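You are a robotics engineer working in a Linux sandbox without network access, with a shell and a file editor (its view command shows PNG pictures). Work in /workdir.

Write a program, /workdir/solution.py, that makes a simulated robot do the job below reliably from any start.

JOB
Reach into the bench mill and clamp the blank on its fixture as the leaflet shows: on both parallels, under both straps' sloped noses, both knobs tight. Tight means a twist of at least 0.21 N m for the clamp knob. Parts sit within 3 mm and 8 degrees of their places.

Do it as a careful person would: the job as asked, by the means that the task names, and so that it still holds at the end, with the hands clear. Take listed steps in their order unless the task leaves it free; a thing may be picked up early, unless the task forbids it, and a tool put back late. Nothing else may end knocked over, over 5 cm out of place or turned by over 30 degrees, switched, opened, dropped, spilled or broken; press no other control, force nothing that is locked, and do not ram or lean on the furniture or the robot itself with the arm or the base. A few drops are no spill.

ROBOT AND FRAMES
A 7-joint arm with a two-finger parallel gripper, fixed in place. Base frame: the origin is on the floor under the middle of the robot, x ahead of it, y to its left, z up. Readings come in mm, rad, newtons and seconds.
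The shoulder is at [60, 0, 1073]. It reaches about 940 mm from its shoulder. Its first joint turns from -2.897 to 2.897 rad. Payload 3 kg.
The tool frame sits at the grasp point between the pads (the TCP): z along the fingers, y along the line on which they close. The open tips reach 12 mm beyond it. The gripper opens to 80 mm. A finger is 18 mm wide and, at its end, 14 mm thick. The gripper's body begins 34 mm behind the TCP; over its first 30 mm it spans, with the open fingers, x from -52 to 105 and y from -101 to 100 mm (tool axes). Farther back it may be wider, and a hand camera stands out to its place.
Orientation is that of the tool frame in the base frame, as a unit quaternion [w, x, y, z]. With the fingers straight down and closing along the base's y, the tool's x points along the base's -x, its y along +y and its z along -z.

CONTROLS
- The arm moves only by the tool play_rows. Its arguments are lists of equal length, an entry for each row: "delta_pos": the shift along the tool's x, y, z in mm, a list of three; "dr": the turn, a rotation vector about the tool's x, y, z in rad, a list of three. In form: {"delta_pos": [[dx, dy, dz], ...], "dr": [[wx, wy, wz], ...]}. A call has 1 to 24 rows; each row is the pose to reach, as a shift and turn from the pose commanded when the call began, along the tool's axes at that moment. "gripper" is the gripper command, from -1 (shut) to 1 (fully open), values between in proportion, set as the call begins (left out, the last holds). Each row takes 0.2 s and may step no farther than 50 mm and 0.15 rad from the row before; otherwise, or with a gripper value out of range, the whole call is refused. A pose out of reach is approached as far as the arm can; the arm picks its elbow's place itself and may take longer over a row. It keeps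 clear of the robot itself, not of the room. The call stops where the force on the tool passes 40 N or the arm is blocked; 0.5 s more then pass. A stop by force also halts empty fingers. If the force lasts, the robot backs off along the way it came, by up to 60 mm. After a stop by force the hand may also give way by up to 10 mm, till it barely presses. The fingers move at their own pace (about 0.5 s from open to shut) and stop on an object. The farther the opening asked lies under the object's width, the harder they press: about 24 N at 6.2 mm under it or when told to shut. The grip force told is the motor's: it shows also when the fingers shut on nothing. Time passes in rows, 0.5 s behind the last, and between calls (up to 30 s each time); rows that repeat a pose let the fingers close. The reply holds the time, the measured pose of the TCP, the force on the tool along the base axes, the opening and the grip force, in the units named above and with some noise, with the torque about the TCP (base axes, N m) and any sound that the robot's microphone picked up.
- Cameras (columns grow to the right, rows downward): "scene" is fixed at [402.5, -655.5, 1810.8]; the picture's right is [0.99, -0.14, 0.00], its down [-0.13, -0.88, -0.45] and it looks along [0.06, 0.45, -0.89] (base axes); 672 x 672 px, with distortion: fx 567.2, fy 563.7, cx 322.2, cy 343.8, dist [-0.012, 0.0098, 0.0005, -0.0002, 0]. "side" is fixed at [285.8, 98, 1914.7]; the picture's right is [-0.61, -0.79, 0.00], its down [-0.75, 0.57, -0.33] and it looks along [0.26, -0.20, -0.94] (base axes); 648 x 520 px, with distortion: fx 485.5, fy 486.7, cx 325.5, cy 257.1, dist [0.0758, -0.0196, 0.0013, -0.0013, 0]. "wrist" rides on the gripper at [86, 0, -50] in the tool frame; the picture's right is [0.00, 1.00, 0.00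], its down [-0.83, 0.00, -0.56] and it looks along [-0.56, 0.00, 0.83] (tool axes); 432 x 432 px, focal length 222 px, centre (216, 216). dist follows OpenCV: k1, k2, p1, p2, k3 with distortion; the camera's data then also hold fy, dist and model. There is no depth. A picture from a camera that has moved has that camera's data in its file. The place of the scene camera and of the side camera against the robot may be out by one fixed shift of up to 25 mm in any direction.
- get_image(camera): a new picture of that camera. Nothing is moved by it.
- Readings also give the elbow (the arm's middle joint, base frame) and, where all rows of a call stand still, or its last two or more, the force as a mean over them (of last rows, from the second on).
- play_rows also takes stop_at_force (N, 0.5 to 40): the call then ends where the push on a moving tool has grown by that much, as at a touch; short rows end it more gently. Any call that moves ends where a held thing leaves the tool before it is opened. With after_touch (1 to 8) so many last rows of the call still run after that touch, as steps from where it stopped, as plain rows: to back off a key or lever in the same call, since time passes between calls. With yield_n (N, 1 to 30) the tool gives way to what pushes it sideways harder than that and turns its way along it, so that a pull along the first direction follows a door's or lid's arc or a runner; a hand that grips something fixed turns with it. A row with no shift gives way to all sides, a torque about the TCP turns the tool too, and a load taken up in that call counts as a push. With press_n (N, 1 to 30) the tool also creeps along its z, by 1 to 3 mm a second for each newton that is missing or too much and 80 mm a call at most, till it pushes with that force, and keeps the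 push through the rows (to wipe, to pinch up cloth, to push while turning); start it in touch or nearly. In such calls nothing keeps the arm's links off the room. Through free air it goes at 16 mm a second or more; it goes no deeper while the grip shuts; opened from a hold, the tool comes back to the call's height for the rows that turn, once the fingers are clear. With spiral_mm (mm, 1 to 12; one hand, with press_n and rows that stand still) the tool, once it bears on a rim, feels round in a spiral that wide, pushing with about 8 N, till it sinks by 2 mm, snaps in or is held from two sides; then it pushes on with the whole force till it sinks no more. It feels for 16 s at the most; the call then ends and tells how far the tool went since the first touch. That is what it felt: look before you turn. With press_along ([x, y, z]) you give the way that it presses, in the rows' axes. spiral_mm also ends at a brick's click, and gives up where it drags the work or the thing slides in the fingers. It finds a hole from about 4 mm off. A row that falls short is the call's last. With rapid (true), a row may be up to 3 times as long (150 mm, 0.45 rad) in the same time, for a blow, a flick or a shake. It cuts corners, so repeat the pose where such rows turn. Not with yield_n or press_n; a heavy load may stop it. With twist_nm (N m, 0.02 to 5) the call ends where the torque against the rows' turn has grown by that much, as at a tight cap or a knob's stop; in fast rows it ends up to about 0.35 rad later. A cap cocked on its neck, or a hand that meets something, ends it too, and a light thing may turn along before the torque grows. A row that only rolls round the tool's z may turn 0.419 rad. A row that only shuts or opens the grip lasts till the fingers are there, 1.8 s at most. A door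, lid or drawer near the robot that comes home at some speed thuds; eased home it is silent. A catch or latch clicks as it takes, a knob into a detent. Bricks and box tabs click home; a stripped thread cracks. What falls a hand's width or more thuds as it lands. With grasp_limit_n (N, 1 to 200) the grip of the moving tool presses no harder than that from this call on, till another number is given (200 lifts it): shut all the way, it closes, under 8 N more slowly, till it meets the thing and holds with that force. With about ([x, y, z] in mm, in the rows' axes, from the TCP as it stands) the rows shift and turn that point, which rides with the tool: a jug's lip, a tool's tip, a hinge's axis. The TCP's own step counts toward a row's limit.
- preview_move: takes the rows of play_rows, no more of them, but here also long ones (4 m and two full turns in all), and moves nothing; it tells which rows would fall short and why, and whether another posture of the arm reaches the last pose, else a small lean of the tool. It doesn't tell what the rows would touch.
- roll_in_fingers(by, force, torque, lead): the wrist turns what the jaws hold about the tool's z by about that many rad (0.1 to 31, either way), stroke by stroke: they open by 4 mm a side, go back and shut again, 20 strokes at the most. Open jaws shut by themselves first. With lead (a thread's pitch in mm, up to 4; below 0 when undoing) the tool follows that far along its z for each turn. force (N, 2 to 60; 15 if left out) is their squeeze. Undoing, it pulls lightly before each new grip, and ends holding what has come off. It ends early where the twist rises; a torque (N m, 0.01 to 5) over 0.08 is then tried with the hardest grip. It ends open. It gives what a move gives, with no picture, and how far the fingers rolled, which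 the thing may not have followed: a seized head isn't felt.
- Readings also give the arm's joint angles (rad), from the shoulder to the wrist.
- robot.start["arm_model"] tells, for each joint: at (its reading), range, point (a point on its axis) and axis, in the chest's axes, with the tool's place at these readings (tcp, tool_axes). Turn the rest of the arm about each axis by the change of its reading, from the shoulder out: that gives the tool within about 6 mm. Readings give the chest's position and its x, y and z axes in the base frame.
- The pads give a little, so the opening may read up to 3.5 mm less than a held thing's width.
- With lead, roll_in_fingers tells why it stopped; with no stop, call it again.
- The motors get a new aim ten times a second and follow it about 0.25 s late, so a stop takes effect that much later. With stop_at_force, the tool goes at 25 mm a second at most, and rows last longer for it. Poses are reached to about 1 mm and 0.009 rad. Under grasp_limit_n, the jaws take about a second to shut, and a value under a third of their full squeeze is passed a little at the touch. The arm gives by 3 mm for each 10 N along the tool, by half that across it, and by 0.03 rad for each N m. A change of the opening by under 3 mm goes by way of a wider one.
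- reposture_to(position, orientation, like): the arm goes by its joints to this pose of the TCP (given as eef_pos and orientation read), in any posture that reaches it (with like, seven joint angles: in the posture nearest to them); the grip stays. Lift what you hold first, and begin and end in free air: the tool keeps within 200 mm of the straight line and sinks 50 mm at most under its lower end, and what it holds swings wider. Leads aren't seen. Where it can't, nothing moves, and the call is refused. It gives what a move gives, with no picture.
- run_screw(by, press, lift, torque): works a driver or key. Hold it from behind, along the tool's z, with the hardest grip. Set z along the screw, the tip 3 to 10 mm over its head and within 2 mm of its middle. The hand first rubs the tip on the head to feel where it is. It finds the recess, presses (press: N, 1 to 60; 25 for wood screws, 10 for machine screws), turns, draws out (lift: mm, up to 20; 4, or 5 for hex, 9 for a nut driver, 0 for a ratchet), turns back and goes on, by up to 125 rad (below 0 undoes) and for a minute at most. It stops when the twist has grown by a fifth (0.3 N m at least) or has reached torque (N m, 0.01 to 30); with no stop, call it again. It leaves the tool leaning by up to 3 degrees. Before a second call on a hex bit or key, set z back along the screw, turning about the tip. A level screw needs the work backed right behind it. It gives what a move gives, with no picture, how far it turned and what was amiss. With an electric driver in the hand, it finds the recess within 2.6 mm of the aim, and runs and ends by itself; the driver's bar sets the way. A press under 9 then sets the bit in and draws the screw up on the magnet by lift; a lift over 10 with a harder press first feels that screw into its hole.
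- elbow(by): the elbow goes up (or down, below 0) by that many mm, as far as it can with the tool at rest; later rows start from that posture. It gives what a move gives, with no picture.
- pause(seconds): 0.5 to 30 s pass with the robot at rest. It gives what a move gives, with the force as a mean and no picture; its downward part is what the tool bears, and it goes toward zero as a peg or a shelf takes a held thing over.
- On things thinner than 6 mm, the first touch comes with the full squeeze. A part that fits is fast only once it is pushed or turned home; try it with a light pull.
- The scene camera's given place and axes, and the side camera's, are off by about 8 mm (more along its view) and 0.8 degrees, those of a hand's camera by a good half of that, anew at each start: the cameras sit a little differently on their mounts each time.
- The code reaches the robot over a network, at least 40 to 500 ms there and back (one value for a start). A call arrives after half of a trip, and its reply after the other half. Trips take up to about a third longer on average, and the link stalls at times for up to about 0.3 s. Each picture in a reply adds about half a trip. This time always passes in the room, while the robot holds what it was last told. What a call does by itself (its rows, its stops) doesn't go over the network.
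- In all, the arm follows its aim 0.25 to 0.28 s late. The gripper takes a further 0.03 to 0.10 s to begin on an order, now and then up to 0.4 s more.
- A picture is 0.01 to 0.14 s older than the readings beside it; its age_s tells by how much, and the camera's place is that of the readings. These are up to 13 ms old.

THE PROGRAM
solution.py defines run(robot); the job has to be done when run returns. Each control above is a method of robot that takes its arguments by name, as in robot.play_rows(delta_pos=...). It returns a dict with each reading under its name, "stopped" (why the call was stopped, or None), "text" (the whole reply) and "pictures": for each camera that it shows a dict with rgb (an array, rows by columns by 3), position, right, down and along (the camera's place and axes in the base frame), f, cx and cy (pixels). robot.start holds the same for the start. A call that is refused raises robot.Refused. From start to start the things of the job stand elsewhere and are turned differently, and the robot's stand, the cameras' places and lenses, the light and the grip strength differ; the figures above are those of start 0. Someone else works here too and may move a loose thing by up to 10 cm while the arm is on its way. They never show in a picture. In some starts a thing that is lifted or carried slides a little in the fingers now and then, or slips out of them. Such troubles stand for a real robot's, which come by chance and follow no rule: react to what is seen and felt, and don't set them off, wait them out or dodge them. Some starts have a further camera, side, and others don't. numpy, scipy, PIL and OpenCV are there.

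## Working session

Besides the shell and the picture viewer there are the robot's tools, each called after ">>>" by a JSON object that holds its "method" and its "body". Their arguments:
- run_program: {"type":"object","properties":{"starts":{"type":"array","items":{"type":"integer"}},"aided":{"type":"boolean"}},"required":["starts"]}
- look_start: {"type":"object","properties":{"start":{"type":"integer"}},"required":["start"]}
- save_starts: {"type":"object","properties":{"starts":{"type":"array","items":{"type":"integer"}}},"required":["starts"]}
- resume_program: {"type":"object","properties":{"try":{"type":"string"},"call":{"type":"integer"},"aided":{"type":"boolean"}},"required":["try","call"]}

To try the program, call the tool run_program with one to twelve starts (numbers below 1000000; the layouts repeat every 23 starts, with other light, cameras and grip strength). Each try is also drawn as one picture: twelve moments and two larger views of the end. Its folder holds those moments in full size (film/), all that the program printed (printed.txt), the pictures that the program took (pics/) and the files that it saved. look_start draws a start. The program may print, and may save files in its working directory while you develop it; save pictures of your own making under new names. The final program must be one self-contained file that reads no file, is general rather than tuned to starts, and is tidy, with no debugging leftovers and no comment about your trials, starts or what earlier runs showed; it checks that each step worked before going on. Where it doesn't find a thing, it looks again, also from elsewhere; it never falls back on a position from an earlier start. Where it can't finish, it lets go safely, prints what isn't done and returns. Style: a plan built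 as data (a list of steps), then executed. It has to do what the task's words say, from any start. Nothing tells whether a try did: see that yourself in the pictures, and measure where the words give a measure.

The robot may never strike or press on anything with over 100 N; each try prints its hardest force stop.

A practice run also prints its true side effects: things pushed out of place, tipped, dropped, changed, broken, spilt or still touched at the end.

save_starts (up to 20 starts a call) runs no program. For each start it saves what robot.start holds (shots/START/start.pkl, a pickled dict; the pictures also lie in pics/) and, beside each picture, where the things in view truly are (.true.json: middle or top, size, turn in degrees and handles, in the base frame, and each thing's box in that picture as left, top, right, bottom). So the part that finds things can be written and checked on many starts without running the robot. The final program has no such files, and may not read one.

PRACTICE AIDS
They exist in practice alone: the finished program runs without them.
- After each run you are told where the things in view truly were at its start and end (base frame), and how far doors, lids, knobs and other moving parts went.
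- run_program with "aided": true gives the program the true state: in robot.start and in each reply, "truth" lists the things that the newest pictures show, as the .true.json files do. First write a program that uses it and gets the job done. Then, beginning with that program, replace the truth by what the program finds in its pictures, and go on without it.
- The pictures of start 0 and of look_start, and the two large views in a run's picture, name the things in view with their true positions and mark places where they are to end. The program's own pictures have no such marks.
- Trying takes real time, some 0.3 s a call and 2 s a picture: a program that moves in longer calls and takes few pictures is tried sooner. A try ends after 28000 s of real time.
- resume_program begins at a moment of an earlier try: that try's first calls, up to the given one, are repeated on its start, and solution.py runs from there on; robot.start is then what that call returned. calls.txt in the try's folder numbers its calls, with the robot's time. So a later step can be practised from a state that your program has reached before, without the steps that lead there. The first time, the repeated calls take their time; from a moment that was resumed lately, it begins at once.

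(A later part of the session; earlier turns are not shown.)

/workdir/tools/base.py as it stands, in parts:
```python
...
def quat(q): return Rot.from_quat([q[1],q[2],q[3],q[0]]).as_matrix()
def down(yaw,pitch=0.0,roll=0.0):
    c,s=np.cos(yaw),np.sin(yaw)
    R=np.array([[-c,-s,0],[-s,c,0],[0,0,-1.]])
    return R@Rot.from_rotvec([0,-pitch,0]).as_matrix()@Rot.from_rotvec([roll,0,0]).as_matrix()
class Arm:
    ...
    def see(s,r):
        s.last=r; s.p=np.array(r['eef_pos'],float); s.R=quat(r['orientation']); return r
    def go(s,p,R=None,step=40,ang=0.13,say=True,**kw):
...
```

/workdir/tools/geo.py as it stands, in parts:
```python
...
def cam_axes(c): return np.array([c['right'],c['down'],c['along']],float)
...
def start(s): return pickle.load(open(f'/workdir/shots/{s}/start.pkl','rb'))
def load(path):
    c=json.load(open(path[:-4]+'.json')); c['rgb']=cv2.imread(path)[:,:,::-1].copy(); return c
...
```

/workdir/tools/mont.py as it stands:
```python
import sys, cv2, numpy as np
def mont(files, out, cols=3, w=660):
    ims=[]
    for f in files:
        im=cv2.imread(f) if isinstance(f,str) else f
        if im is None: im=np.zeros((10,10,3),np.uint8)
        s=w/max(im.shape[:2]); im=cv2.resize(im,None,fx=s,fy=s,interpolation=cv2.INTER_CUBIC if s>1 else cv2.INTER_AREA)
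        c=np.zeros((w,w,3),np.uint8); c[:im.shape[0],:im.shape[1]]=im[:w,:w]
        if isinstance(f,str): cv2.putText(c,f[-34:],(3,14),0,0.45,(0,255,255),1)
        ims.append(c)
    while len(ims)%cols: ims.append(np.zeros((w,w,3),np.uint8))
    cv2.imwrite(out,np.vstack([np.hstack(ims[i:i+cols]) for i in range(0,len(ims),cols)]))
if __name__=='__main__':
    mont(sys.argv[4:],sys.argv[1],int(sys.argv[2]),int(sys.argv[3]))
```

View /workdir/view/m1.png

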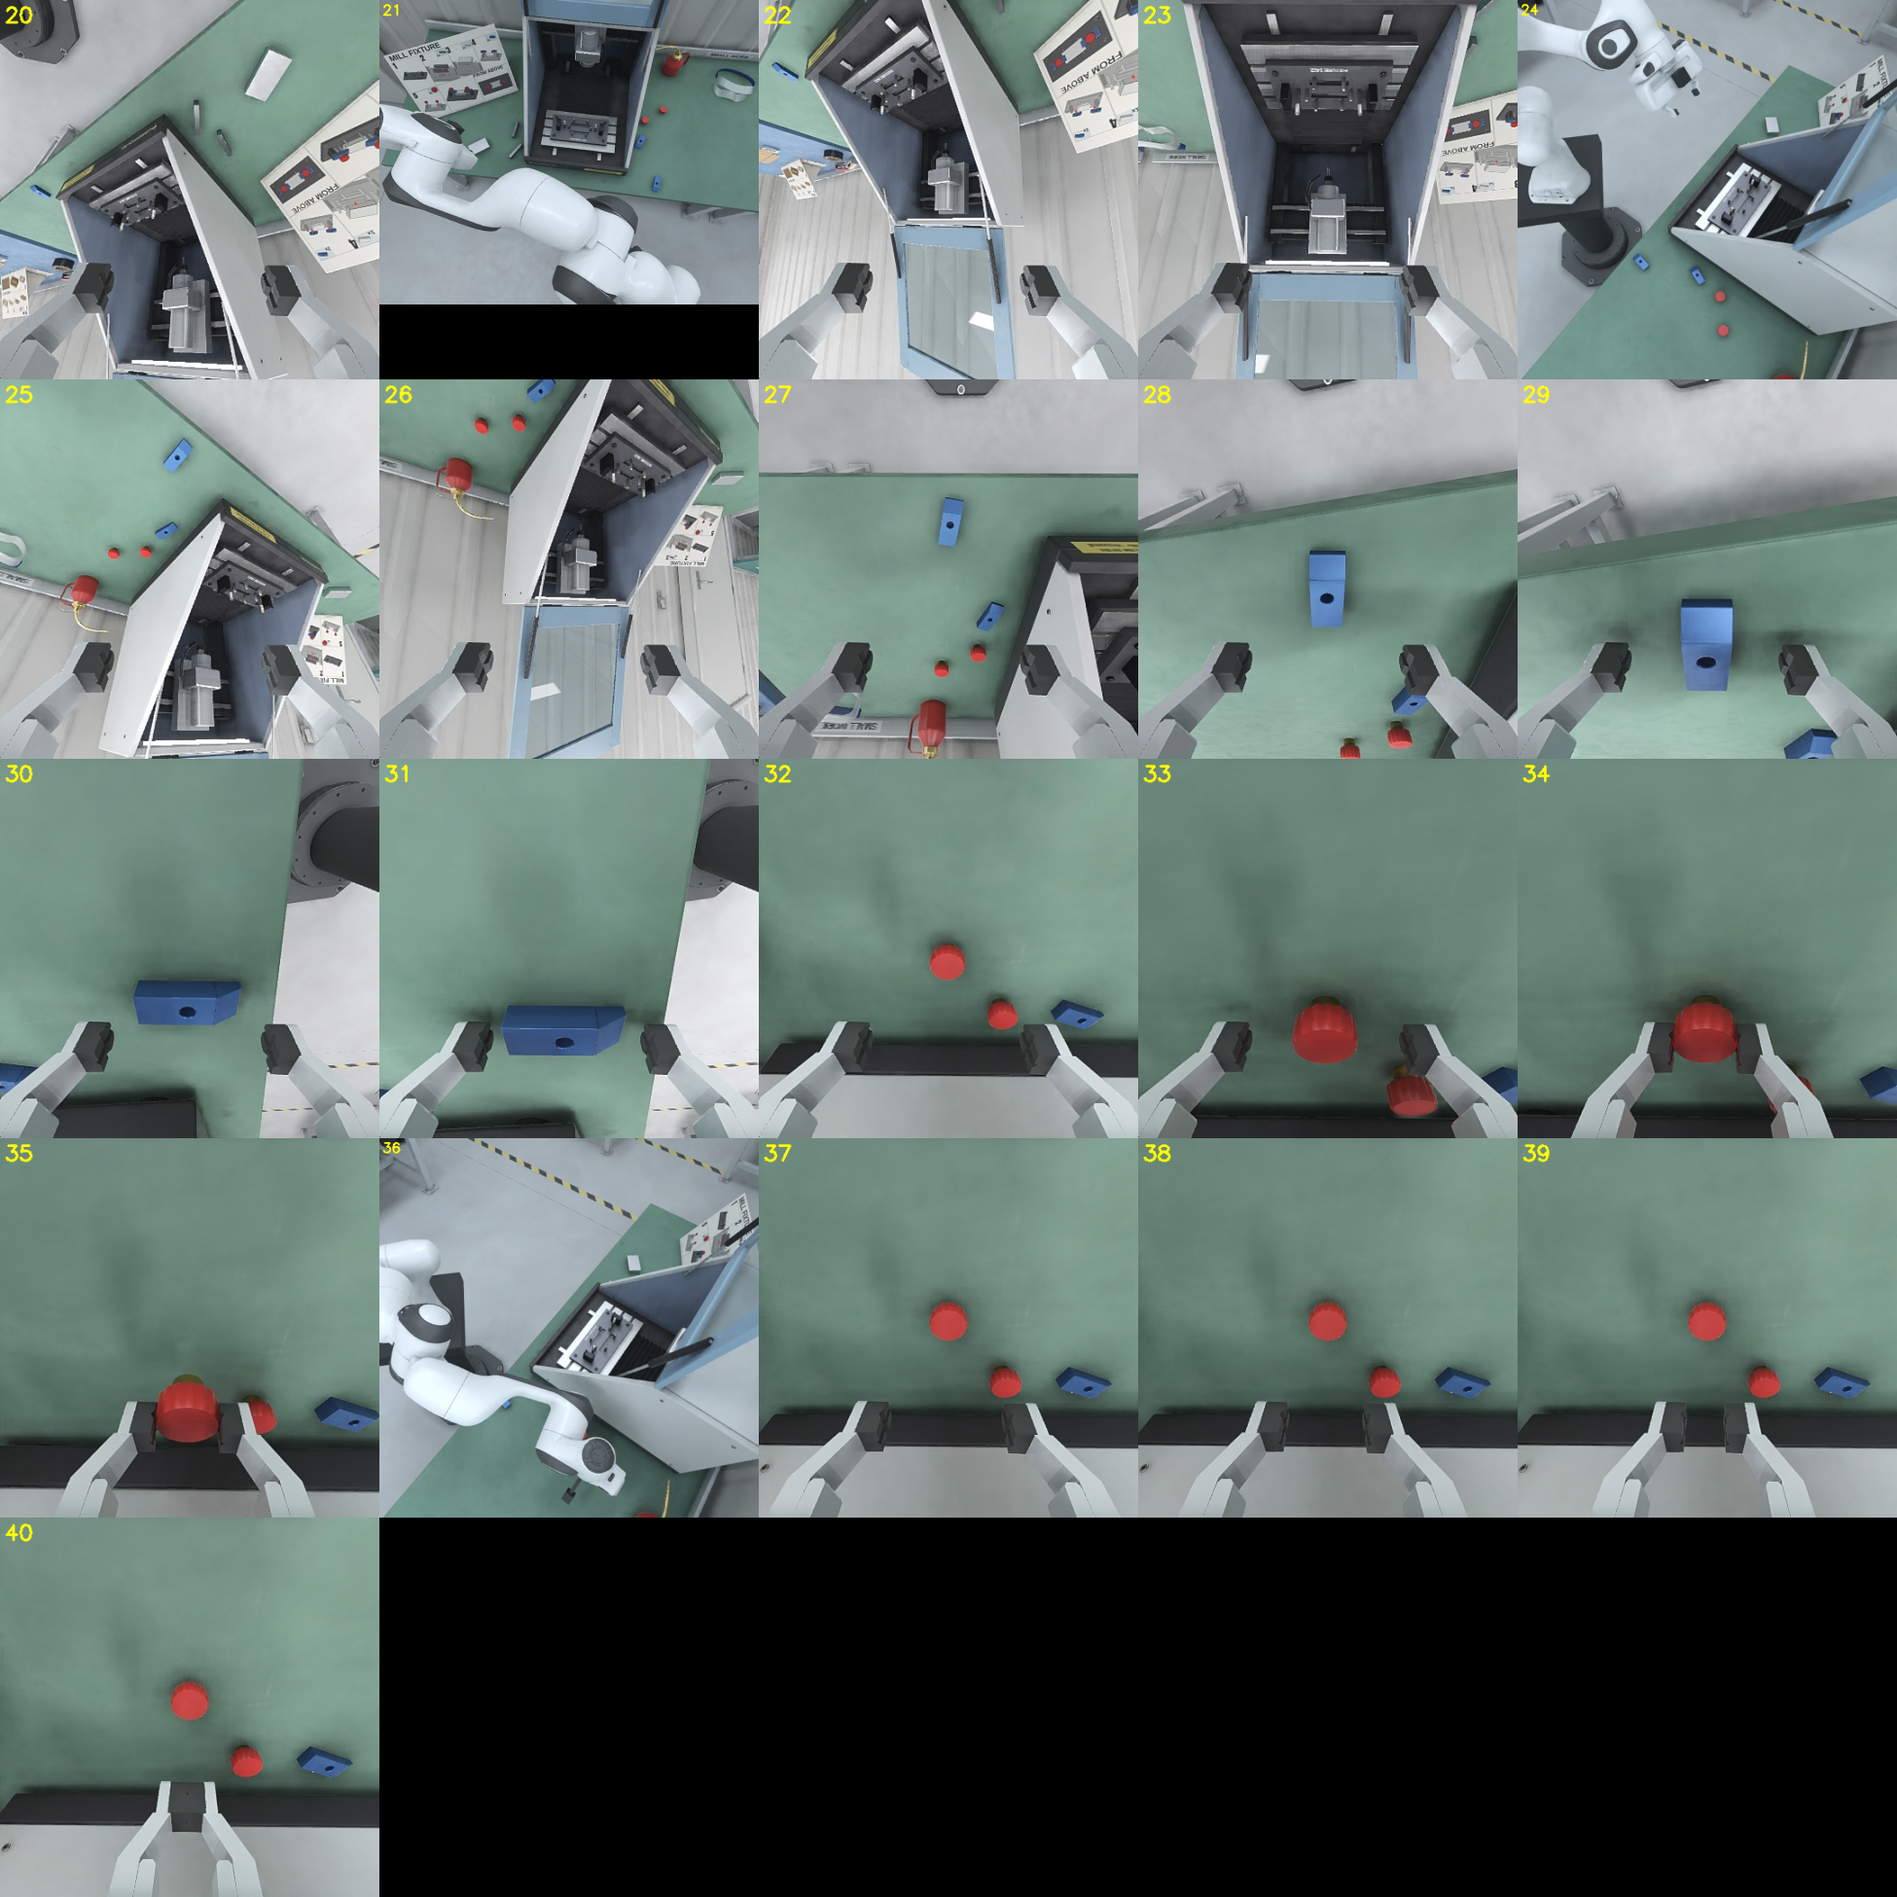

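```bash
cd /workdir; cat tools/base.py > solution.py; cat >> solution.py <<'E'
def run(robot):
    a=Arm(robot); yaw=np.radians(-45.6); F=np.array([654,-231,841.])
    z=np.array([0,0,1.])
    R=down(yaw+0.3)
    a.go(F+z*200,R)
    def rel(d,w,n=2,**kw):
        p0,R0=a.p,a.R
        r=a.see(robot.play_rows(delta_pos=[d]*n,dr=[w]*n,**kw))
        print(d,w,'tool',np.round(R0.T@(a.p-p0),1),'abs',a.p,np.round(Rot.from_matrix(R0.T@a.R).as_rotvec(),3),r['orientation'])
    for i in range(9): rel([0.3,0,0],[0,0,0])
    for i in range(6): rel([0,0.3,0],[0,0,0])
    for i in range(6): rel([0,0,0.3],[0,0,0])
    for i in range(8): rel([0,0,0],[0,0,0.003])
    for i in range(6): rel([0,0,0],[0.003,0,0])
    for i in range(5): rel([0.3,0,0],[0,0,0],stop_at_force=5)
    for i in range(5): rel([0.3,0,0],[0,0,0],yield_n=5)
    for i in range(4): rel([0.3,0,0],[0,0,0],rapid=True)
    for i in range(4): rel([0,0,0],[0,0,0],n=5)
    print(robot.pause(seconds=1)['text'])
    print(robot.elbow(by=100)['text'])
    print(robot.elbow(by=-100)['text'])
    r=robot.reposture_to(position=a.p.tolist(),orientation=a.last['orientation'],like=[-0.35,0.3,0,1.8,0,1,0.1]); print(r['text'])
    for dx in (0.3,0.6,0.9,1.2):
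        r=robot.reposture_to(position=(a.p+[dx,0,0]).tolist(),orientation=a.last['orientation'],like=r['joint angles']); print(a.p+[dx,0,0],r['eef_pos'],r['orientation'],r['t'])
E
```

```text
(no output)
```

>>> {"method": "run_program", "body": {"starts": [0]}}

```text
start 0: the program ran to its end; ended at 76 s after 62 calls; force stops 0; side effects: none; picture: runs/005_start0/film.png
truly, at the start (base frame, mm): short blank middle [879.0, 141.0, 751.0], turned 82.0 degrees; short parallel middle [767.0, 29.0, 752.0], turned 105.0 degrees; clamp strap middle [473.0, -425.0, 747.0], turned -67.0 degrees; short parallel middle [852.0, -26.0, 752.0], turned -50.0 degrees; clamp strap middle [294.0, -351.0, 747.0], turned -55.0 degrees; clamp knob middle [533.0, -505.0, 752.0], turned -101.0 degrees; clamp knob middle [523.0, -603.0, 752.0], turned -39.0 degrees
truly, at the end (base frame, mm): short blank middle [879.0, 141.0, 751.0], turned 82.0 degrees; short parallel middle [767.0, 29.0, 752.0], turned 105.0 degrees; clamp strap middle [473.0, -425.0, 747.0], turned -67.0 degrees; short parallel middle [852.0, -26.0, 752.0], turned -50.0 degrees; clamp strap middle [294.0, -351.0, 747.0], turned -55.0 degrees; clamp knob middle [533.0, -505.0, 752.0], turned -101.0 degrees; clamp knob middle [523.0, -603.0, 752.0], turned -39.0 degrees
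 [ 648.9 -226.7 1038.6] [0. 0. 0.] [0.0, 0.256, 0.967, -0.006]
[0.3, 0, 0] [0, 0, 0] tool [0. 0. 0.] abs [ 648.9 -226.7 1038.6] [0. 0. 0.] [0.0, 0.256, 0.967, -0.006]
[0, 0, 0] [0, 0, 0] tool [0. 0. 0.] abs [ 648.9 -226.7 1038.6] [0. 0. 0.] [0.0, 0.256, 0.967, -0.006]
[0, 0, 0] [0, 0, 0] tool [0. 0. 0.] abs [ 648.9 -226.7 1038.6] [0. 0. 0.] [0.0, 0.256, 0.967, -0.006]
[0, 0, 0] [0, 0, 0] tool [0. 0. 0.] abs [ 648.9 -226.7 1038.6] [0. 0. 0.] [0.0, 0.256, 0.967, -0.006]
[0, 0, 0] [0, 0, 0] tool [0. 0. 0.] abs [ 648.9 -226.7 1038.6] [0. 0. 0.] [0.0, 0.256, 0.967, -0.006]
t: 65.7
eef_pos: [648.9, -226.7, 1038.6]
orientation: [0.0, 0.256, 0.967, -0.006]
wrist_force: [-0.6, -0.1, -0.7]
mean force: [0.15, 0.01, 0.17]
ft_torque: [-0.01, -0.01, -0.02]
width: 80.3
grasp_force: 0.2
joint angles: [-0.171, 0.281, -0.213, 1.789, 0.052, 1.077, 0.117]
elbow: [219.0, -47.7, 1354.0]
chest position: [-0.1, 0.1, 1073.0]
chest axes: [[1.0, 0.0, 0.0], [0.0, 1.0, 0.0], [0.0, 0.0, 1.0]]
t: 66.7
eef_pos: [648.9, -226.7, 1038.6]
orientation: [0.0, 0.256, 0.967, -0.006]
wrist_force: [-0.3, 0.0, -0.3]
ft_torque: [-0.03, 0.02, 0.02]
width: 80.3
grasp_force: 0.0
joint angles: [-0.171, 0.281, -0.213, 1.789, 0.052, 1.077, 0.117]
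elbow: [219.0, -47.7, 1354.0]
out of reach, approached as far as the arm can: row 1
chest position: [-0.1, 0.1, 1073.0]
chest axes: [[1.0, 0.0, 0.0], [0.0, 1.0, 0.0], [0.0, 0.0, 1.0]]
t: 69.2
eef_pos: [649.2, -226.3, 1039.0]
orientation: [-0.002, 0.256, 0.967, -0.008]
wrist_force: [0.2, -0.6, 0.2]
ft_torque: [-0.01, 0.01, -0.02]
width: 80.3
grasp_force: 0.1
joint angles: [0.733, 0.942, -1.497, 1.717, 0.937, 1.419, -0.394]
elbow: [307.3, 112.7, 1252.4]
chest position: [0.0, 0.1, 1073.0]
chest axes: [[1.0, 0.0001, -0.0001], [-0.0001, 1.0, 0.0], [0.0001, 0.0, 1.0]]
t: 72.4
eef_pos: [648.5, -226.7, 1039.2]
orientation: [0.002, 0.257, 0.966, -0.007]
wrist_force: [-0.5, -0.5, 0.5]
ft_torque: [-0.03, -0.02, -0.02]
width: 80.3
grasp_force: 0.1
joint angles: [-0.295, 0.272, -0.077, 1.794, 0.009, 1.07, 0.147]
elbow: [215.7, -54.0, 1355.1]
chest position: [-0.3, 0.2, 1073.0]
chest axes: [[1.0, 0.0, 0.0002], [0.0, 1.0, -0.0001], [-0.0002, 0.0001, 1.0]]
[ 649.2 -226.7 1038.6] [649.3, -226.8, 1038.6] [0.001, 0.257, 0.966, -0.007] 73.3
[ 649.5 -226.7 1038.6] [649.3, -226.9, 1038.9] [0.002, 0.257, 0.966, -0.007] 74.3
[ 649.8 -226.7 1038.6] [649.3, -226.9, 1038.9] [0.002, 0.257, 0.966, -0.007] 75.2
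[ 650.1 -226.7 1038.6] [650.4, -226.7, 1038.3] [0.001, 0.257, 0.966, -0.007] 76.1
```

```bash
cd /workdir; head -52 runs/005_start0/printed.txt | cut -c1-150
```

```text
go [ 654. -231. 1041.] err [-0.8  0.  -0.3] [-0.0039  0.001   0.003 ] None [-0.2, -0.2, 0.3] [-0.182, 0.298, -0.209, 1.759, 0.065, 1.094, 0.08] 80.3
[0.3, 0, 0] [0, 0, 0] tool [0.3 0.6 0.2] abs [ 653.2 -230.3 1040.5] [0. 0. 0.] [0.0, 0.244, 0.97, -0.002]
[0.3, 0, 0] [0, 0, 0] tool [0. 0. 0.] abs [ 653.2 -230.3 1040.5] [0. 0. 0.] [0.0, 0.244, 0.97, -0.002]
[0.3, 0, 0] [0, 0, 0] tool [0. 0. 0.] abs [ 653.2 -230.3 1040.5] [0. 0. 0.] [0.0, 0.244, 0.97, -0.002]
[0.3, 0, 0] [0, 0, 0] tool [0. 0. 0.] abs [ 653.2 -230.3 1040.5] [0. 0. 0.] [0.0, 0.244, 0.97, -0.002]
[0.3, 0, 0] [0, 0, 0] tool [ 0.8 -0.3 -0.3] abs [ 652.3 -230.2 1040.8] [0. 0. 0.] [0.0, 0.244, 0.97, -0.002]
[0.3, 0, 0] [0, 0, 0] tool [0.  0.  0.1] abs [ 652.3 -230.2 1040.7] [0. 0. 0.] [0.0, 0.244, 0.97, -0.002]
[0.3, 0, 0] [0, 0, 0] tool [0. 0. 0.] abs [ 652.3 -230.2 1040.7] [0. 0. 0.] [0.0, 0.244, 0.97, -0.002]
[0.3, 0, 0] [0, 0, 0] tool [0. 0. 0.] abs [ 652.3 -230.2 1040.7] [0. 0. 0.] [0.0, 0.244, 0.97, -0.002]
[0.3, 0, 0] [0, 0, 0] tool [1.4 0.6 0.1] abs [ 651.3 -229.  1040.6] [0. 0. 0.] [0.0, 0.244, 0.97, -0.002]
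[0, 0.3, 0] [0, 0, 0] tool [-0.  -0.1  0. ] abs [ 651.3 -229.1 1040.6] [0. 0. 0.] [0.0, 0.244, 0.97, -0.002]
[0, 0.3, 0] [0, 0, 0] tool [0. 0. 0.] abs [ 651.3 -229.1 1040.6] [0. 0. 0.] [0.0, 0.244, 0.97, -0.002]
[0, 0.3, 0] [0, 0, 0] tool [-0.8  0.3 -0. ] abs [ 652.2 -229.2 1040.6] [0. 0. 0.] [0.0, 0.244, 0.97, -0.002]
[0, 0.3, 0] [0, 0, 0] tool [0.1 0.8 0.1] abs [ 652.5 -228.4 1040.5] [0. 0. 0.] [0.0, 0.244, 0.97, -0.002]
[0, 0.3, 0] [0, 0, 0] tool [0. 0. 0.] abs [ 652.5 -228.4 1040.5] [0. 0. 0.] [0.0, 0.244, 0.97, -0.002]
[0, 0.3, 0] [0, 0, 0] tool [ 0.1 -0.   0. ] abs [ 652.4 -228.4 1040.5] [0. 0. 0.] [0.0, 0.244, 0.97, -0.002]
[0, 0, 0.3] [0, 0, 0] tool [0. 0. 0.] abs [ 652.4 -228.4 1040.5] [0. 0. 0.] [0.0, 0.244, 0.97, -0.002]
[0, 0, 0.3] [0, 0, 0] tool [-0.1  0.  -0. ] abs [ 652.5 -228.4 1040.5] [0. 0. 0.] [0.0, 0.244, 0.97, -0.002]
[0, 0, 0.3] [0, 0, 0] tool [0. 0. 0.] abs [ 652.5 -228.4 1040.5] [0. 0. 0.] [0.0, 0.244, 0.97, -0.002]
[0, 0, 0.3] [0, 0, 0] tool [-0.   0.1  1. ] abs [ 652.6 -228.3 1039.5] [0. 0. 0.] [0.0, 0.244, 0.97, -0.002]
[0, 0, 0.3] [0, 0, 0] tool [-0.1 -0.  -0.1] abs [ 652.7 -228.4 1039.6] [0. 0. 0.] [0.0, 0.244, 0.97, -0.002]
[0, 0, 0.3] [0, 0, 0] tool [ 0.4 -0.2  1. ] abs [ 652.3 -228.4 1038.6] [0. 0. 0.] [0.0, 0.244, 0.97, -0.002]
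[0, 0, 0] [0, 0, 0.003] tool [-0.1  0.  -0.1] abs [ 652.4 -228.4 1038.7] [0.    0.    0.008] [0.0, 0.248, 0.969, -0.002]
[0, 0, 0] [0, 0, 0.003] tool [ 0.1 -0.   0. ] abs [ 652.3 -228.4 1038.7] [0. 0. 0.] [0.0, 0.248, 0.969, -0.002]
[0, 0, 0] [0, 0, 0.003] tool [0. 0. 0.] abs [ 652.3 -228.4 1038.7] [0. 0. 0.] [0.0, 0.248, 0.969, -0.002]
[0, 0, 0] [0, 0, 0.003] tool [-0.1  0.  -0. ] abs [ 652.4 -228.4 1038.7] [0.    0.    0.008] [0.0, 0.252, 0.968, -0.002]
[0, 0, 0] [0, 0, 0.003] tool [ 0.1 -0.   0. ] abs [ 652.3 -228.4 1038.7] [0. 0. 0.] [0.0, 0.252, 0.968, -0.002]
[0, 0, 0] [0, 0, 0.003] tool [-0.1  0.  -0. ] abs [ 652.4 -228.4 1038.7] [0. 0. 0.] [0.0, 0.252, 0.968, -0.002]
[0, 0, 0] [0, 0, 0.003] tool [-0.  -0.  -0.1] abs [ 652.4 -228.4 1038.8] [0.001 0.002 0.008] [-0.001, 0.256, 0.967, -0.002]
[0, 0, 0] [0, 0, 0.003] tool [ 0.1 -0.   0.1] abs [ 652.3 -228.4 1038.7] [0. 0. 0.] [-0.001, 0.256, 0.967, -0.002]
[0, 0, 0] [0.003, 0, 0] tool [0. 0. 0.] abs [ 652.3 -228.4 1038.7] [0. 0. 0.] [-0.001, 0.256, 0.967, -0.002]
[0, 0, 0] [0.003, 0, 0] tool [0. 0. 0.] abs [ 652.3 -228.4 1038.7] [0. 0. 0.] [-0.001, 0.256, 0.967, -0.002]
[0, 0, 0] [0.003, 0, 0] tool [0. 0. 0.] abs [ 652.3 -228.4 1038.7] [0. 0. 0.] [-0.001, 0.256, 0.967, -0.002]
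[0, 0, 0] [0.003, 0, 0] tool [ 0.   0.1 -0.1] abs [ 652.3 -228.3 1038.8] [ 0.007 -0.004  0.   ] [0.0, 0.256, 0.967, -0.006]
[0, 0, 0] [0.003, 0, 0] tool [-0.1  0.1  0.1] abs [ 652.4 -228.3 1038.7] [0. 0. 0.] [0.0, 0.256, 0.967, -0.006]
[0, 0, 0] [0.003, 0, 0] tool [0. 0. 0.] abs [ 652.4 -228.3 1038.7] [0. 0. 0.] [0.0, 0.256, 0.967, -0.006]
[0.3, 0, 0] [0, 0, 0] tool [0. 0. 0.] abs [ 652.4 -228.3 1038.7] [0. 0. 0.] [0.0, 0.256, 0.967, -0.006]
[0.3, 0, 0] [0, 0, 0] tool [ 1.1 -0.4 -0.2] abs [ 651.3 -228.1 1038.9] [0. 0. 0.] [0.0, 0.256, 0.967, -0.006]
[0.3, 0, 0] [0, 0, 0] tool [0.  0.  0.1] abs [ 651.3 -228.1 1038.8] [0. 0. 0.] [0.0, 0.256, 0.967, -0.006]
[0.3, 0, 0] [0, 0, 0] tool [0. 0. 0.] abs [ 651.3 -228.1 1038.8] [0. 0. 0.] [0.0, 0.256, 0.967, -0.006]
[0.3, 0, 0] [0, 0, 0] tool [ 0.6 -0.3  0.1] abs [ 650.6 -228.1 1038.7] [0. 0. 0.] [0.0, 0.256, 0.967, -0.006]
[0.3, 0, 0] [0, 0, 0] tool [-0.  -0.1  0. ] abs [ 650.6 -228.2 1038.7] [0. 0. 0.] [0.0, 0.256, 0.967, -0.006]
[0.3, 0, 0] [0, 0, 0] tool [0. 0. 0.] abs [ 650.6 -228.2 1038.7] [0. 0. 0.] [0.0, 0.256, 0.967, -0.006]
[0.3, 0, 0] [0, 0, 0] tool [0.6 1.1 0.2] abs [ 650.6 -226.9 1038.5] [0. 0. 0.] [0.0, 0.256, 0.967, -0.006]
[0.3, 0, 0] [0, 0, 0] tool [ 0.7 -0.2 -0.3] abs [ 649.9 -226.7 1038.8] [0. 0. 0.] [0.0, 0.256, 0.967, -0.006]
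[0.3, 0, 0] [0, 0, 0] tool [0.  0.  0.1] abs [ 649.9 -226.7 1038.7] [0. 0. 0.] [0.0, 0.256, 0.967, -0.006]
[0.3, 0, 0] [0, 0, 0] tool [0. 0. 0.] abs [ 649.9 -226.7 1038.7] [0. 0. 0.] [0.0, 0.256, 0.967, -0.006]
[0.3, 0, 0] [0, 0, 0] tool [ 0.9 -0.5  0. ] abs [ 648.9 -226.7 1038.7] [0. 0. 0.] [0.0, 0.256, 0.967, -0.006]
[0.3, 0, 0] [0, 0, 0] tool [0.  0.  0.1] abs [ 648.9 -226.7 1038.6] [0. 0. 0.] [0.0, 0.256, 0.967, -0.006]
[0.3, 0, 0] [0, 0, 0] tool [0. 0. 0.] abs [ 648.9 -226.7 1038.6] [0. 0. 0.] [0.0, 0.256, 0.967, -0.006]
[0, 0, 0] [0, 0, 0] tool [0. 0. 0.] abs [ 648.9 -226.7 1038.6] [0. 0. 0.] [0.0, 0.256, 0.967, -0.006]
[0, 0, 0] [0, 0, 0] tool [0. 0. 0.] abs [ 648.9 -226.7 1038.6] [0. 0. 0.] [0.0, 0.256, 0.967, -0.006]
```

```bash
cd /workdir/tools; python3 - <<'E'
from geo import *
from base import quat
from scipy.spatial.transform import Rotation as Rot
for s in range(0,23,2):
    d=start(s); w=d['pictures']['wrist']; am=d['arm_model']
    R=np.array(am['tool_axes']).T; R=quat(d['orientation'])
    print(s,np.round(R.T@(w['position']-np.array(d['eef_pos'])),1),np.round(cam_axes(w)@R,3).tolist(),w['f'],w['cx'],w['rgb'].shape,w.get('dist'),d['orientation'])
L=pickle.load(open('../runs/004_start0/log.pkl','rb'))
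X=np.array([c['R'].T@(c['position']-c['p']) for c in L if c['cam']=='wrist']); print(X.mean(0),X.std(0))
print(np.mean([cam_axes(c)@c['R'] for c in L if c['cam']=='wrist'],0))
from mont import mont
mont([L[i]['rgb'][:,:,::-1] for i in (3,4,7,8,11,15)],'../view/m1.png',3,640)
mont([start(s)['pictures']['wrist']['rgb'][:,:,::-1] for s in (1,2,3,5,8,9,13,14,15,17,20,21)],'../view/m2.png',4,432)
E
```

```text
0 [ 87.2   0.5 -51. ] [[0.0, 1.0, 0.0], [-0.827, 0.0, -0.562], [-0.562, -0.0, 0.827]] 222.3 216.0 (432, 432, 3) None [0.0, 0.0, 1.0, 0.0]
2 [ 85.6   0.5 -50.9] [[0.0, 1.0, 0.001], [-0.827, 0.001, -0.562], [-0.562, -0.001, 0.827]] 222.3 216.0 (432, 432, 3) None [0.0, 0.0, 1.0, 0.0]
4 [ 86.2  -0.9 -50.9] [[0.001, 1.0, 0.001], [-0.827, 0.001, -0.562], [-0.562, -0.0, 0.827]] 222.3 216.0 (432, 432, 3) None [0.0, 0.0, 1.0, 0.0]
6 [ 86.7  -0.8 -51.1] [[-0.0, 1.0, 0.001], [-0.827, 0.001, -0.562], [-0.562, -0.001, 0.827]] 222.3 216.0 (432, 432, 3) None [0.0, 0.0, 1.0, 0.0]
8 [ 86.6  -0.3 -51. ] [[-0.0, 1.0, 0.0], [-0.827, -0.0, -0.562], [-0.562, 0.0, 0.827]] 222.3 216.0 (432, 432, 3) None [0.0, 0.0, 1.0, 0.0]
10 [ 87.   -0.7 -51. ] [[0.0, 1.0, -0.0], [-0.827, 0.0, -0.562], [-0.562, 0.0, 0.827]] 222.3 216.0 (432, 432, 3) None [0.0, 0.0, 1.0, 0.0]
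12 [ 86.1  -0.8 -50.8] [[0.001, 1.0, 0.0], [-0.826, 0.001, -0.563], [-0.563, 0.001, 0.826]] 222.3 216.0 (432, 432, 3) None [0.0, 0.0, 1.0, 0.0]
14 [ 86.8   0.  -51. ] [[-0.0, 1.0, -0.001], [-0.827, -0.0, -0.562], [-0.562, 0.0, 0.827]] 222.3 216.0 (432, 432, 3) None [0.0, 0.0, 1.0, 0.0]
16 [ 85.3   0.  -50.7] [[0.002, 1.0, -0.001], [-0.828, 0.001, -0.562], [-0.562, 0.002, 0.828]] 222.3 216.0 (432, 432, 3) None [0.0, 0.0, 1.0, 0.0]
18 [ 85.9   0.7 -51.1] [[-0.001, 1.0, -0.001], [-0.827, -0.001, -0.562], [-0.562, 0.0, 0.827]] 222.3 216.0 (432, 432, 3) None [0.0, 0.0, 1.0, 0.0]
20 [ 87.1  -0.4 -50.8] [[0.0, 1.0, 0.001], [-0.827, 0.001, -0.563], [-0.563, -0.001, 0.827]] 222.3 216.0 (432, 432, 3) None [0.0, 0.0, 1.0, 0.0]
22 [ 87.   -0.4 -51.3] [[0.0, 1.0, 0.001], [-0.827, 0.001, -0.562], [-0.562, -0.001, 0.827]] 222.3 216.0 (432, 432, 3) None [0.0, 0.0, 1.0, 0.0]
[ 86.57046445   0.18111515 -51.20166418] [0.42544009 0.70054928 0.25378123]
[[ 3.77735699e-04  9.99987847e-01  3.88860861e-04]
 [-8.26777112e-01  5.42788015e-04 -5.62517052e-01]
 [-5.62506185e-01 -1.19798821e-04  8.26797788e-01]]
```

View /workdir/view/m1.png

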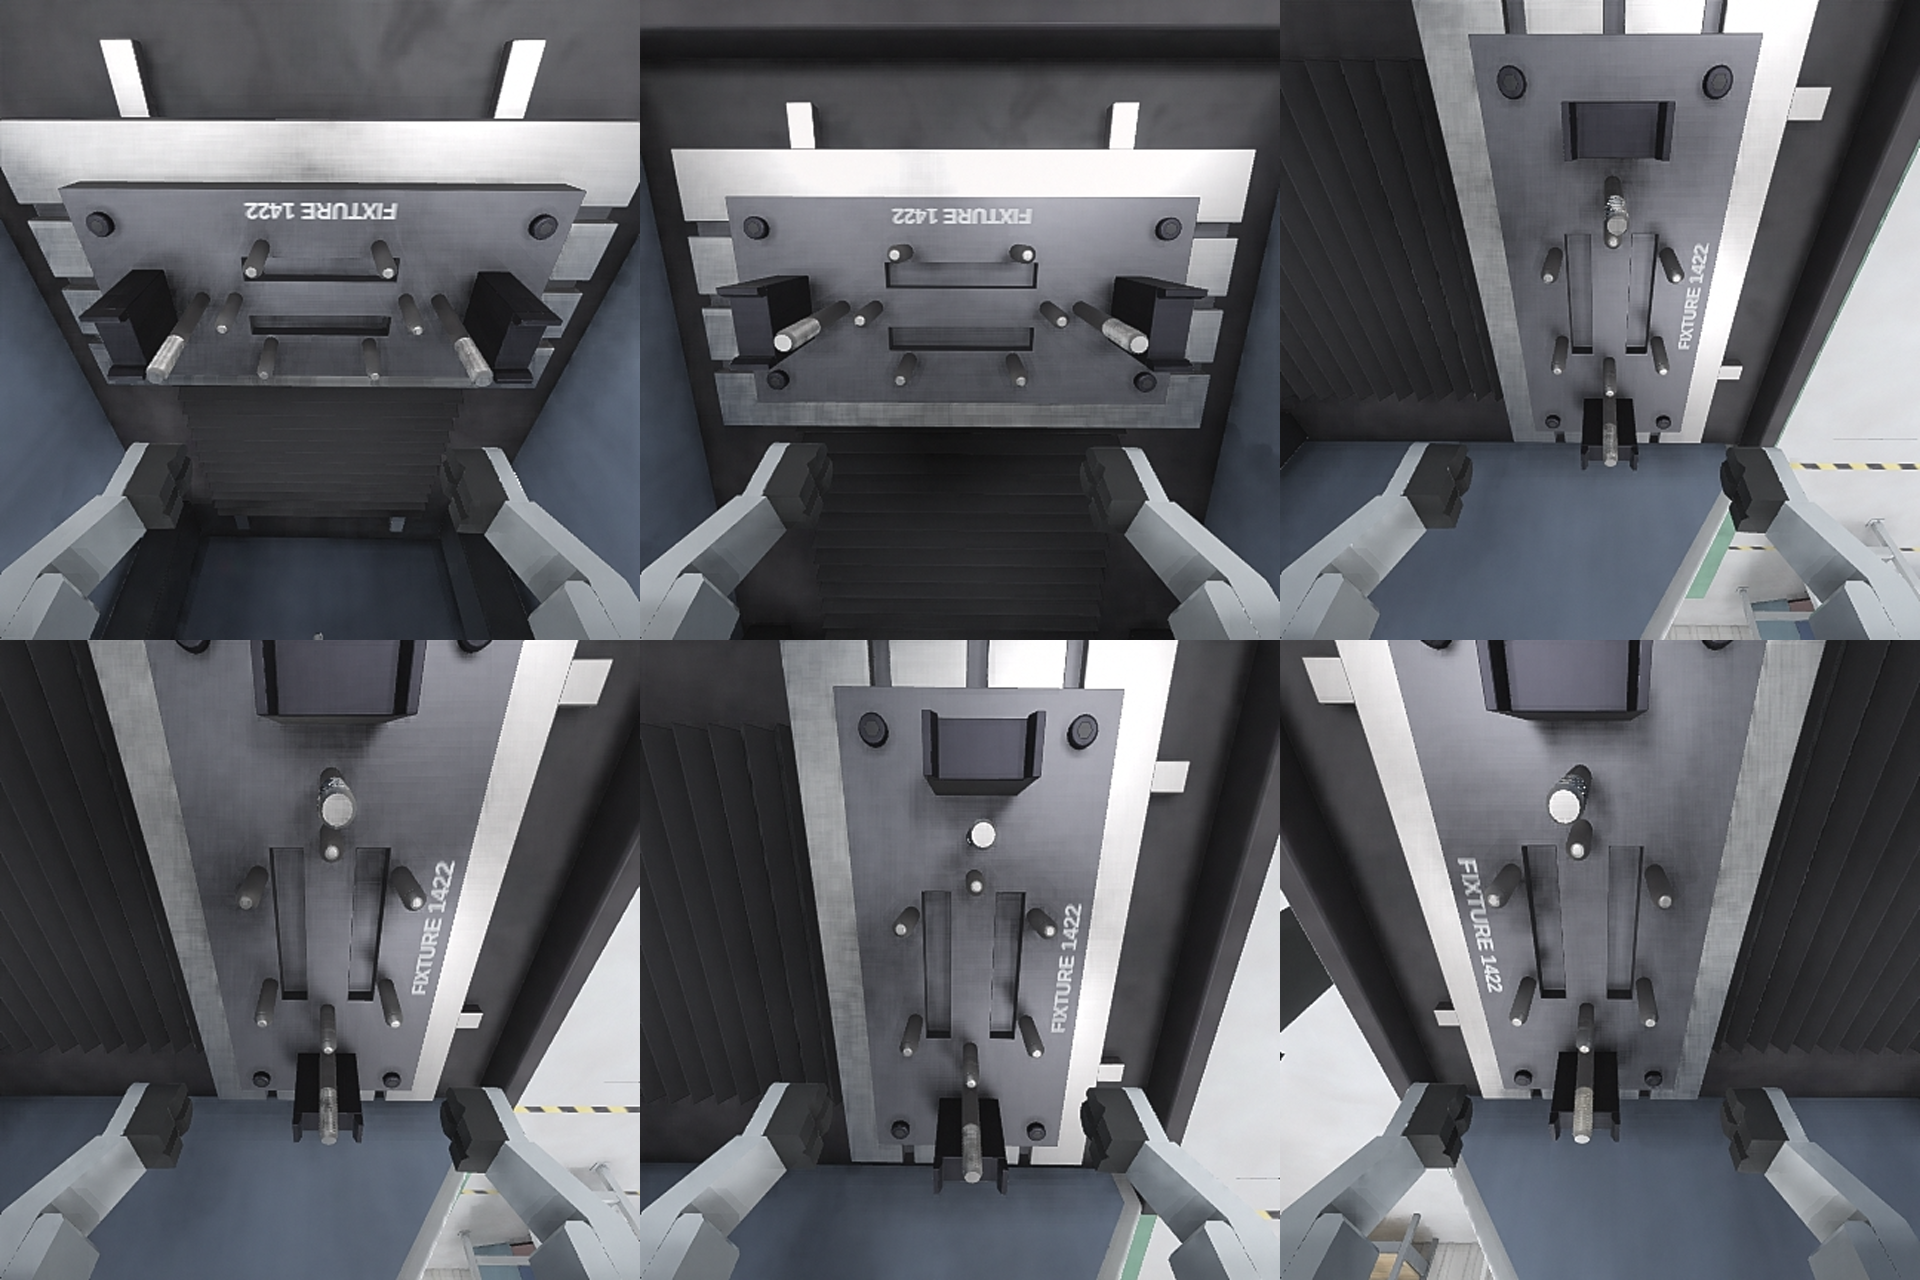

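View /workdir/view/m2.png

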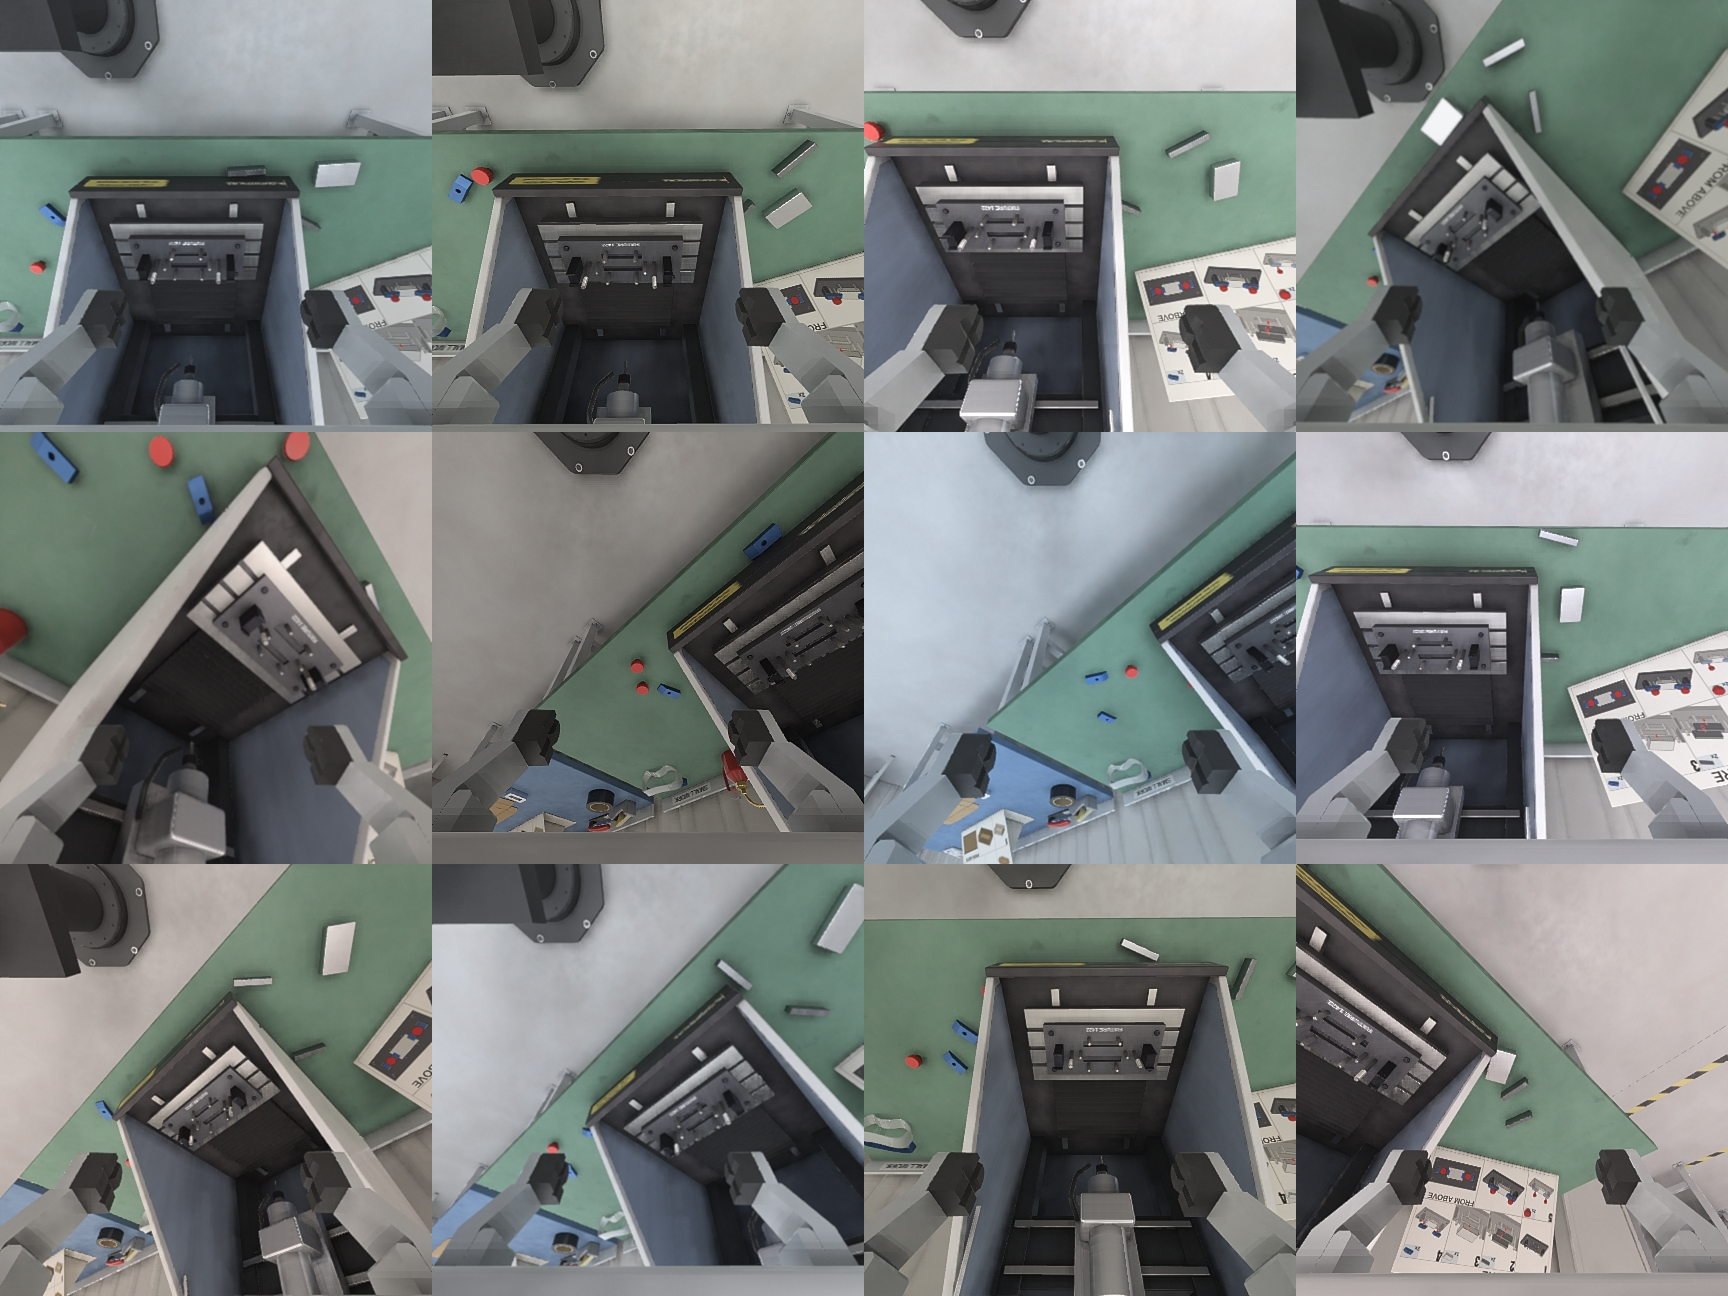

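```bash
cd /workdir/tools; python3 - <<'E'
from geo import *
from base import quat
L=[c for c in pickle.load(open('../runs/004_start0/log.pkl','rb')) if c['cam']=='wrist']
a=np.arctan2(.5625,.8268); M=np.array([[0,1,0],[-np.cos(a),0,-np.sin(a)],[-np.sin(a),0,np.cos(a)]])
A=[];b=[]
for c in L:
    R=cam_axes(c).T@M
    A.append(np.c_[R,np.eye(3)]); b.append(c['position']-c['p'])
x,res,_,_=np.linalg.lstsq(np.vstack(A),np.hstack(b),rcond=None); print(x)
for c,Ai,bi in zip(L,A,b): print(np.round(c['p']),np.round(bi-Ai[:,:3]@[86,0,-50],1),np.round(bi-Ai@x,1))
E
```

```text
[ 8.62126561e+01  3.95394410e-02 -5.01706420e+01 -7.73382823e-01
  4.77699893e-01  9.88524732e-01]
[ 493.  -67. 1171.] [-1.1  0.9  1. ] [-0.2  0.2 -0.1]
[ 584. -160. 1121.] [-0.9  0.6  1.3] [-0.  -0.   0.1]
[ 654. -231. 1000.] [-0.7  0.8  1.4] [0.2 0.1 0.2]
[ 654. -231.  941.] [-1.1  0.6  0.9] [-0.2 -0.  -0.2]
[ 675. -252.  931.] [-0.7  0.5  1.2] [ 0.1 -0.1 -0. ]
[ 640. -217.  932.] [-0.8  0.7  0.9] [ 0.1 -0.  -0.2]
[ 655. -232.  950.] [-1.   0.5  1.3] [-0.1  0.   0.1]
[ 654. -232.  951.] [-0.8  0.4  1.2] [0.1 0.1 0. ]
[ 668. -215.  921.] [-1.   0.1  1.5] [-0.1 -0.2  0.3]
[ 668. -218.  921.] [-0.9  0.4  1.3] [-0.  -0.   0.1]
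[ 634. -209.  942.] [-1.3  0.3  1. ] [-0.3 -0.  -0.1]
[ 654. -231.  951.] [-0.8  0.8  1.1] [-0.1  0.1 -0. ]
[ 653. -232.  950.] [-0.4  0.8  1.5] [0.2 0.2 0.3]
[ 641. -245.  921.] [-0.6  0.6  1.2] [-0.1 -0.   0.1]
[ 640. -245.  921.] [-0.9  0.6  1.1] [-0.3  0.1 -0.1]
[ 632. -210.  942.] [-0.5  0.4  1.1] [ 0.1 -0.2 -0. ]
[ 729.  164. 1142.] [-0.9  0.6  1.3] [-0.1 -0.1  0.2]
[ 728.  165. 1242.] [-0.7  1.   0.4] [ 0.1  0.2 -0.5]
[ 493.  -66. 1170.] [-0.5  0.4  1.3] [ 0.4 -0.3  0.3]
[ 244. -313. 1141.] [-0.9  0.8  1.6] [0.2 0.3 0.5]
[ 242. -310. 1241.] [-1.3  0.1  1.4] [-0.3 -0.5  0.4]
[ 294. -352.  947.] [-0.9  0.8  1.2] [-0.   0.2  0. ]
[ 294. -351.  806.] [-0.8  0.8  1.1] [ 0.   0.1 -0.1]
[ 293. -350.  760.] [-0.8  0.5  1.4] [ 0.  -0.2  0.2]
[ 294. -351.  777.] [-0.9  0.7  0.9] [ 0.   0.4 -0.3]
[ 293. -350.  759.] [-0.7  0.4  0.9] [ 0.2  0.  -0.2]
[ 509. -616.  852.] [-1.2  0.1  1.2] [-0.3 -0.2  0. ]
[ 523. -603.  767.] [-1.   0.5  1. ] [-0.1  0.2 -0.2]
[ 523. -603.  767.] [-0.9  0.4  1.2] [0.1 0.1 0. ]
[ 523. -603.  812.] [-1.1  0.1  1.1] [-0.1 -0.3 -0.1]
[ 523. -603.  853.] [-0.9  0.4  1. ] [ 0.1 -0.  -0.2]
[ 523. -603.  853.] [-0.9  0.4  1. ] [ 0.1 -0.  -0.2]
[ 523. -603.  853.] [-0.9  0.4  1. ] [ 0.1 -0.  -0.2]
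[ 523. -603.  853.] [-0.9  0.4  1. ] [ 0.1 -0.  -0.2]
```

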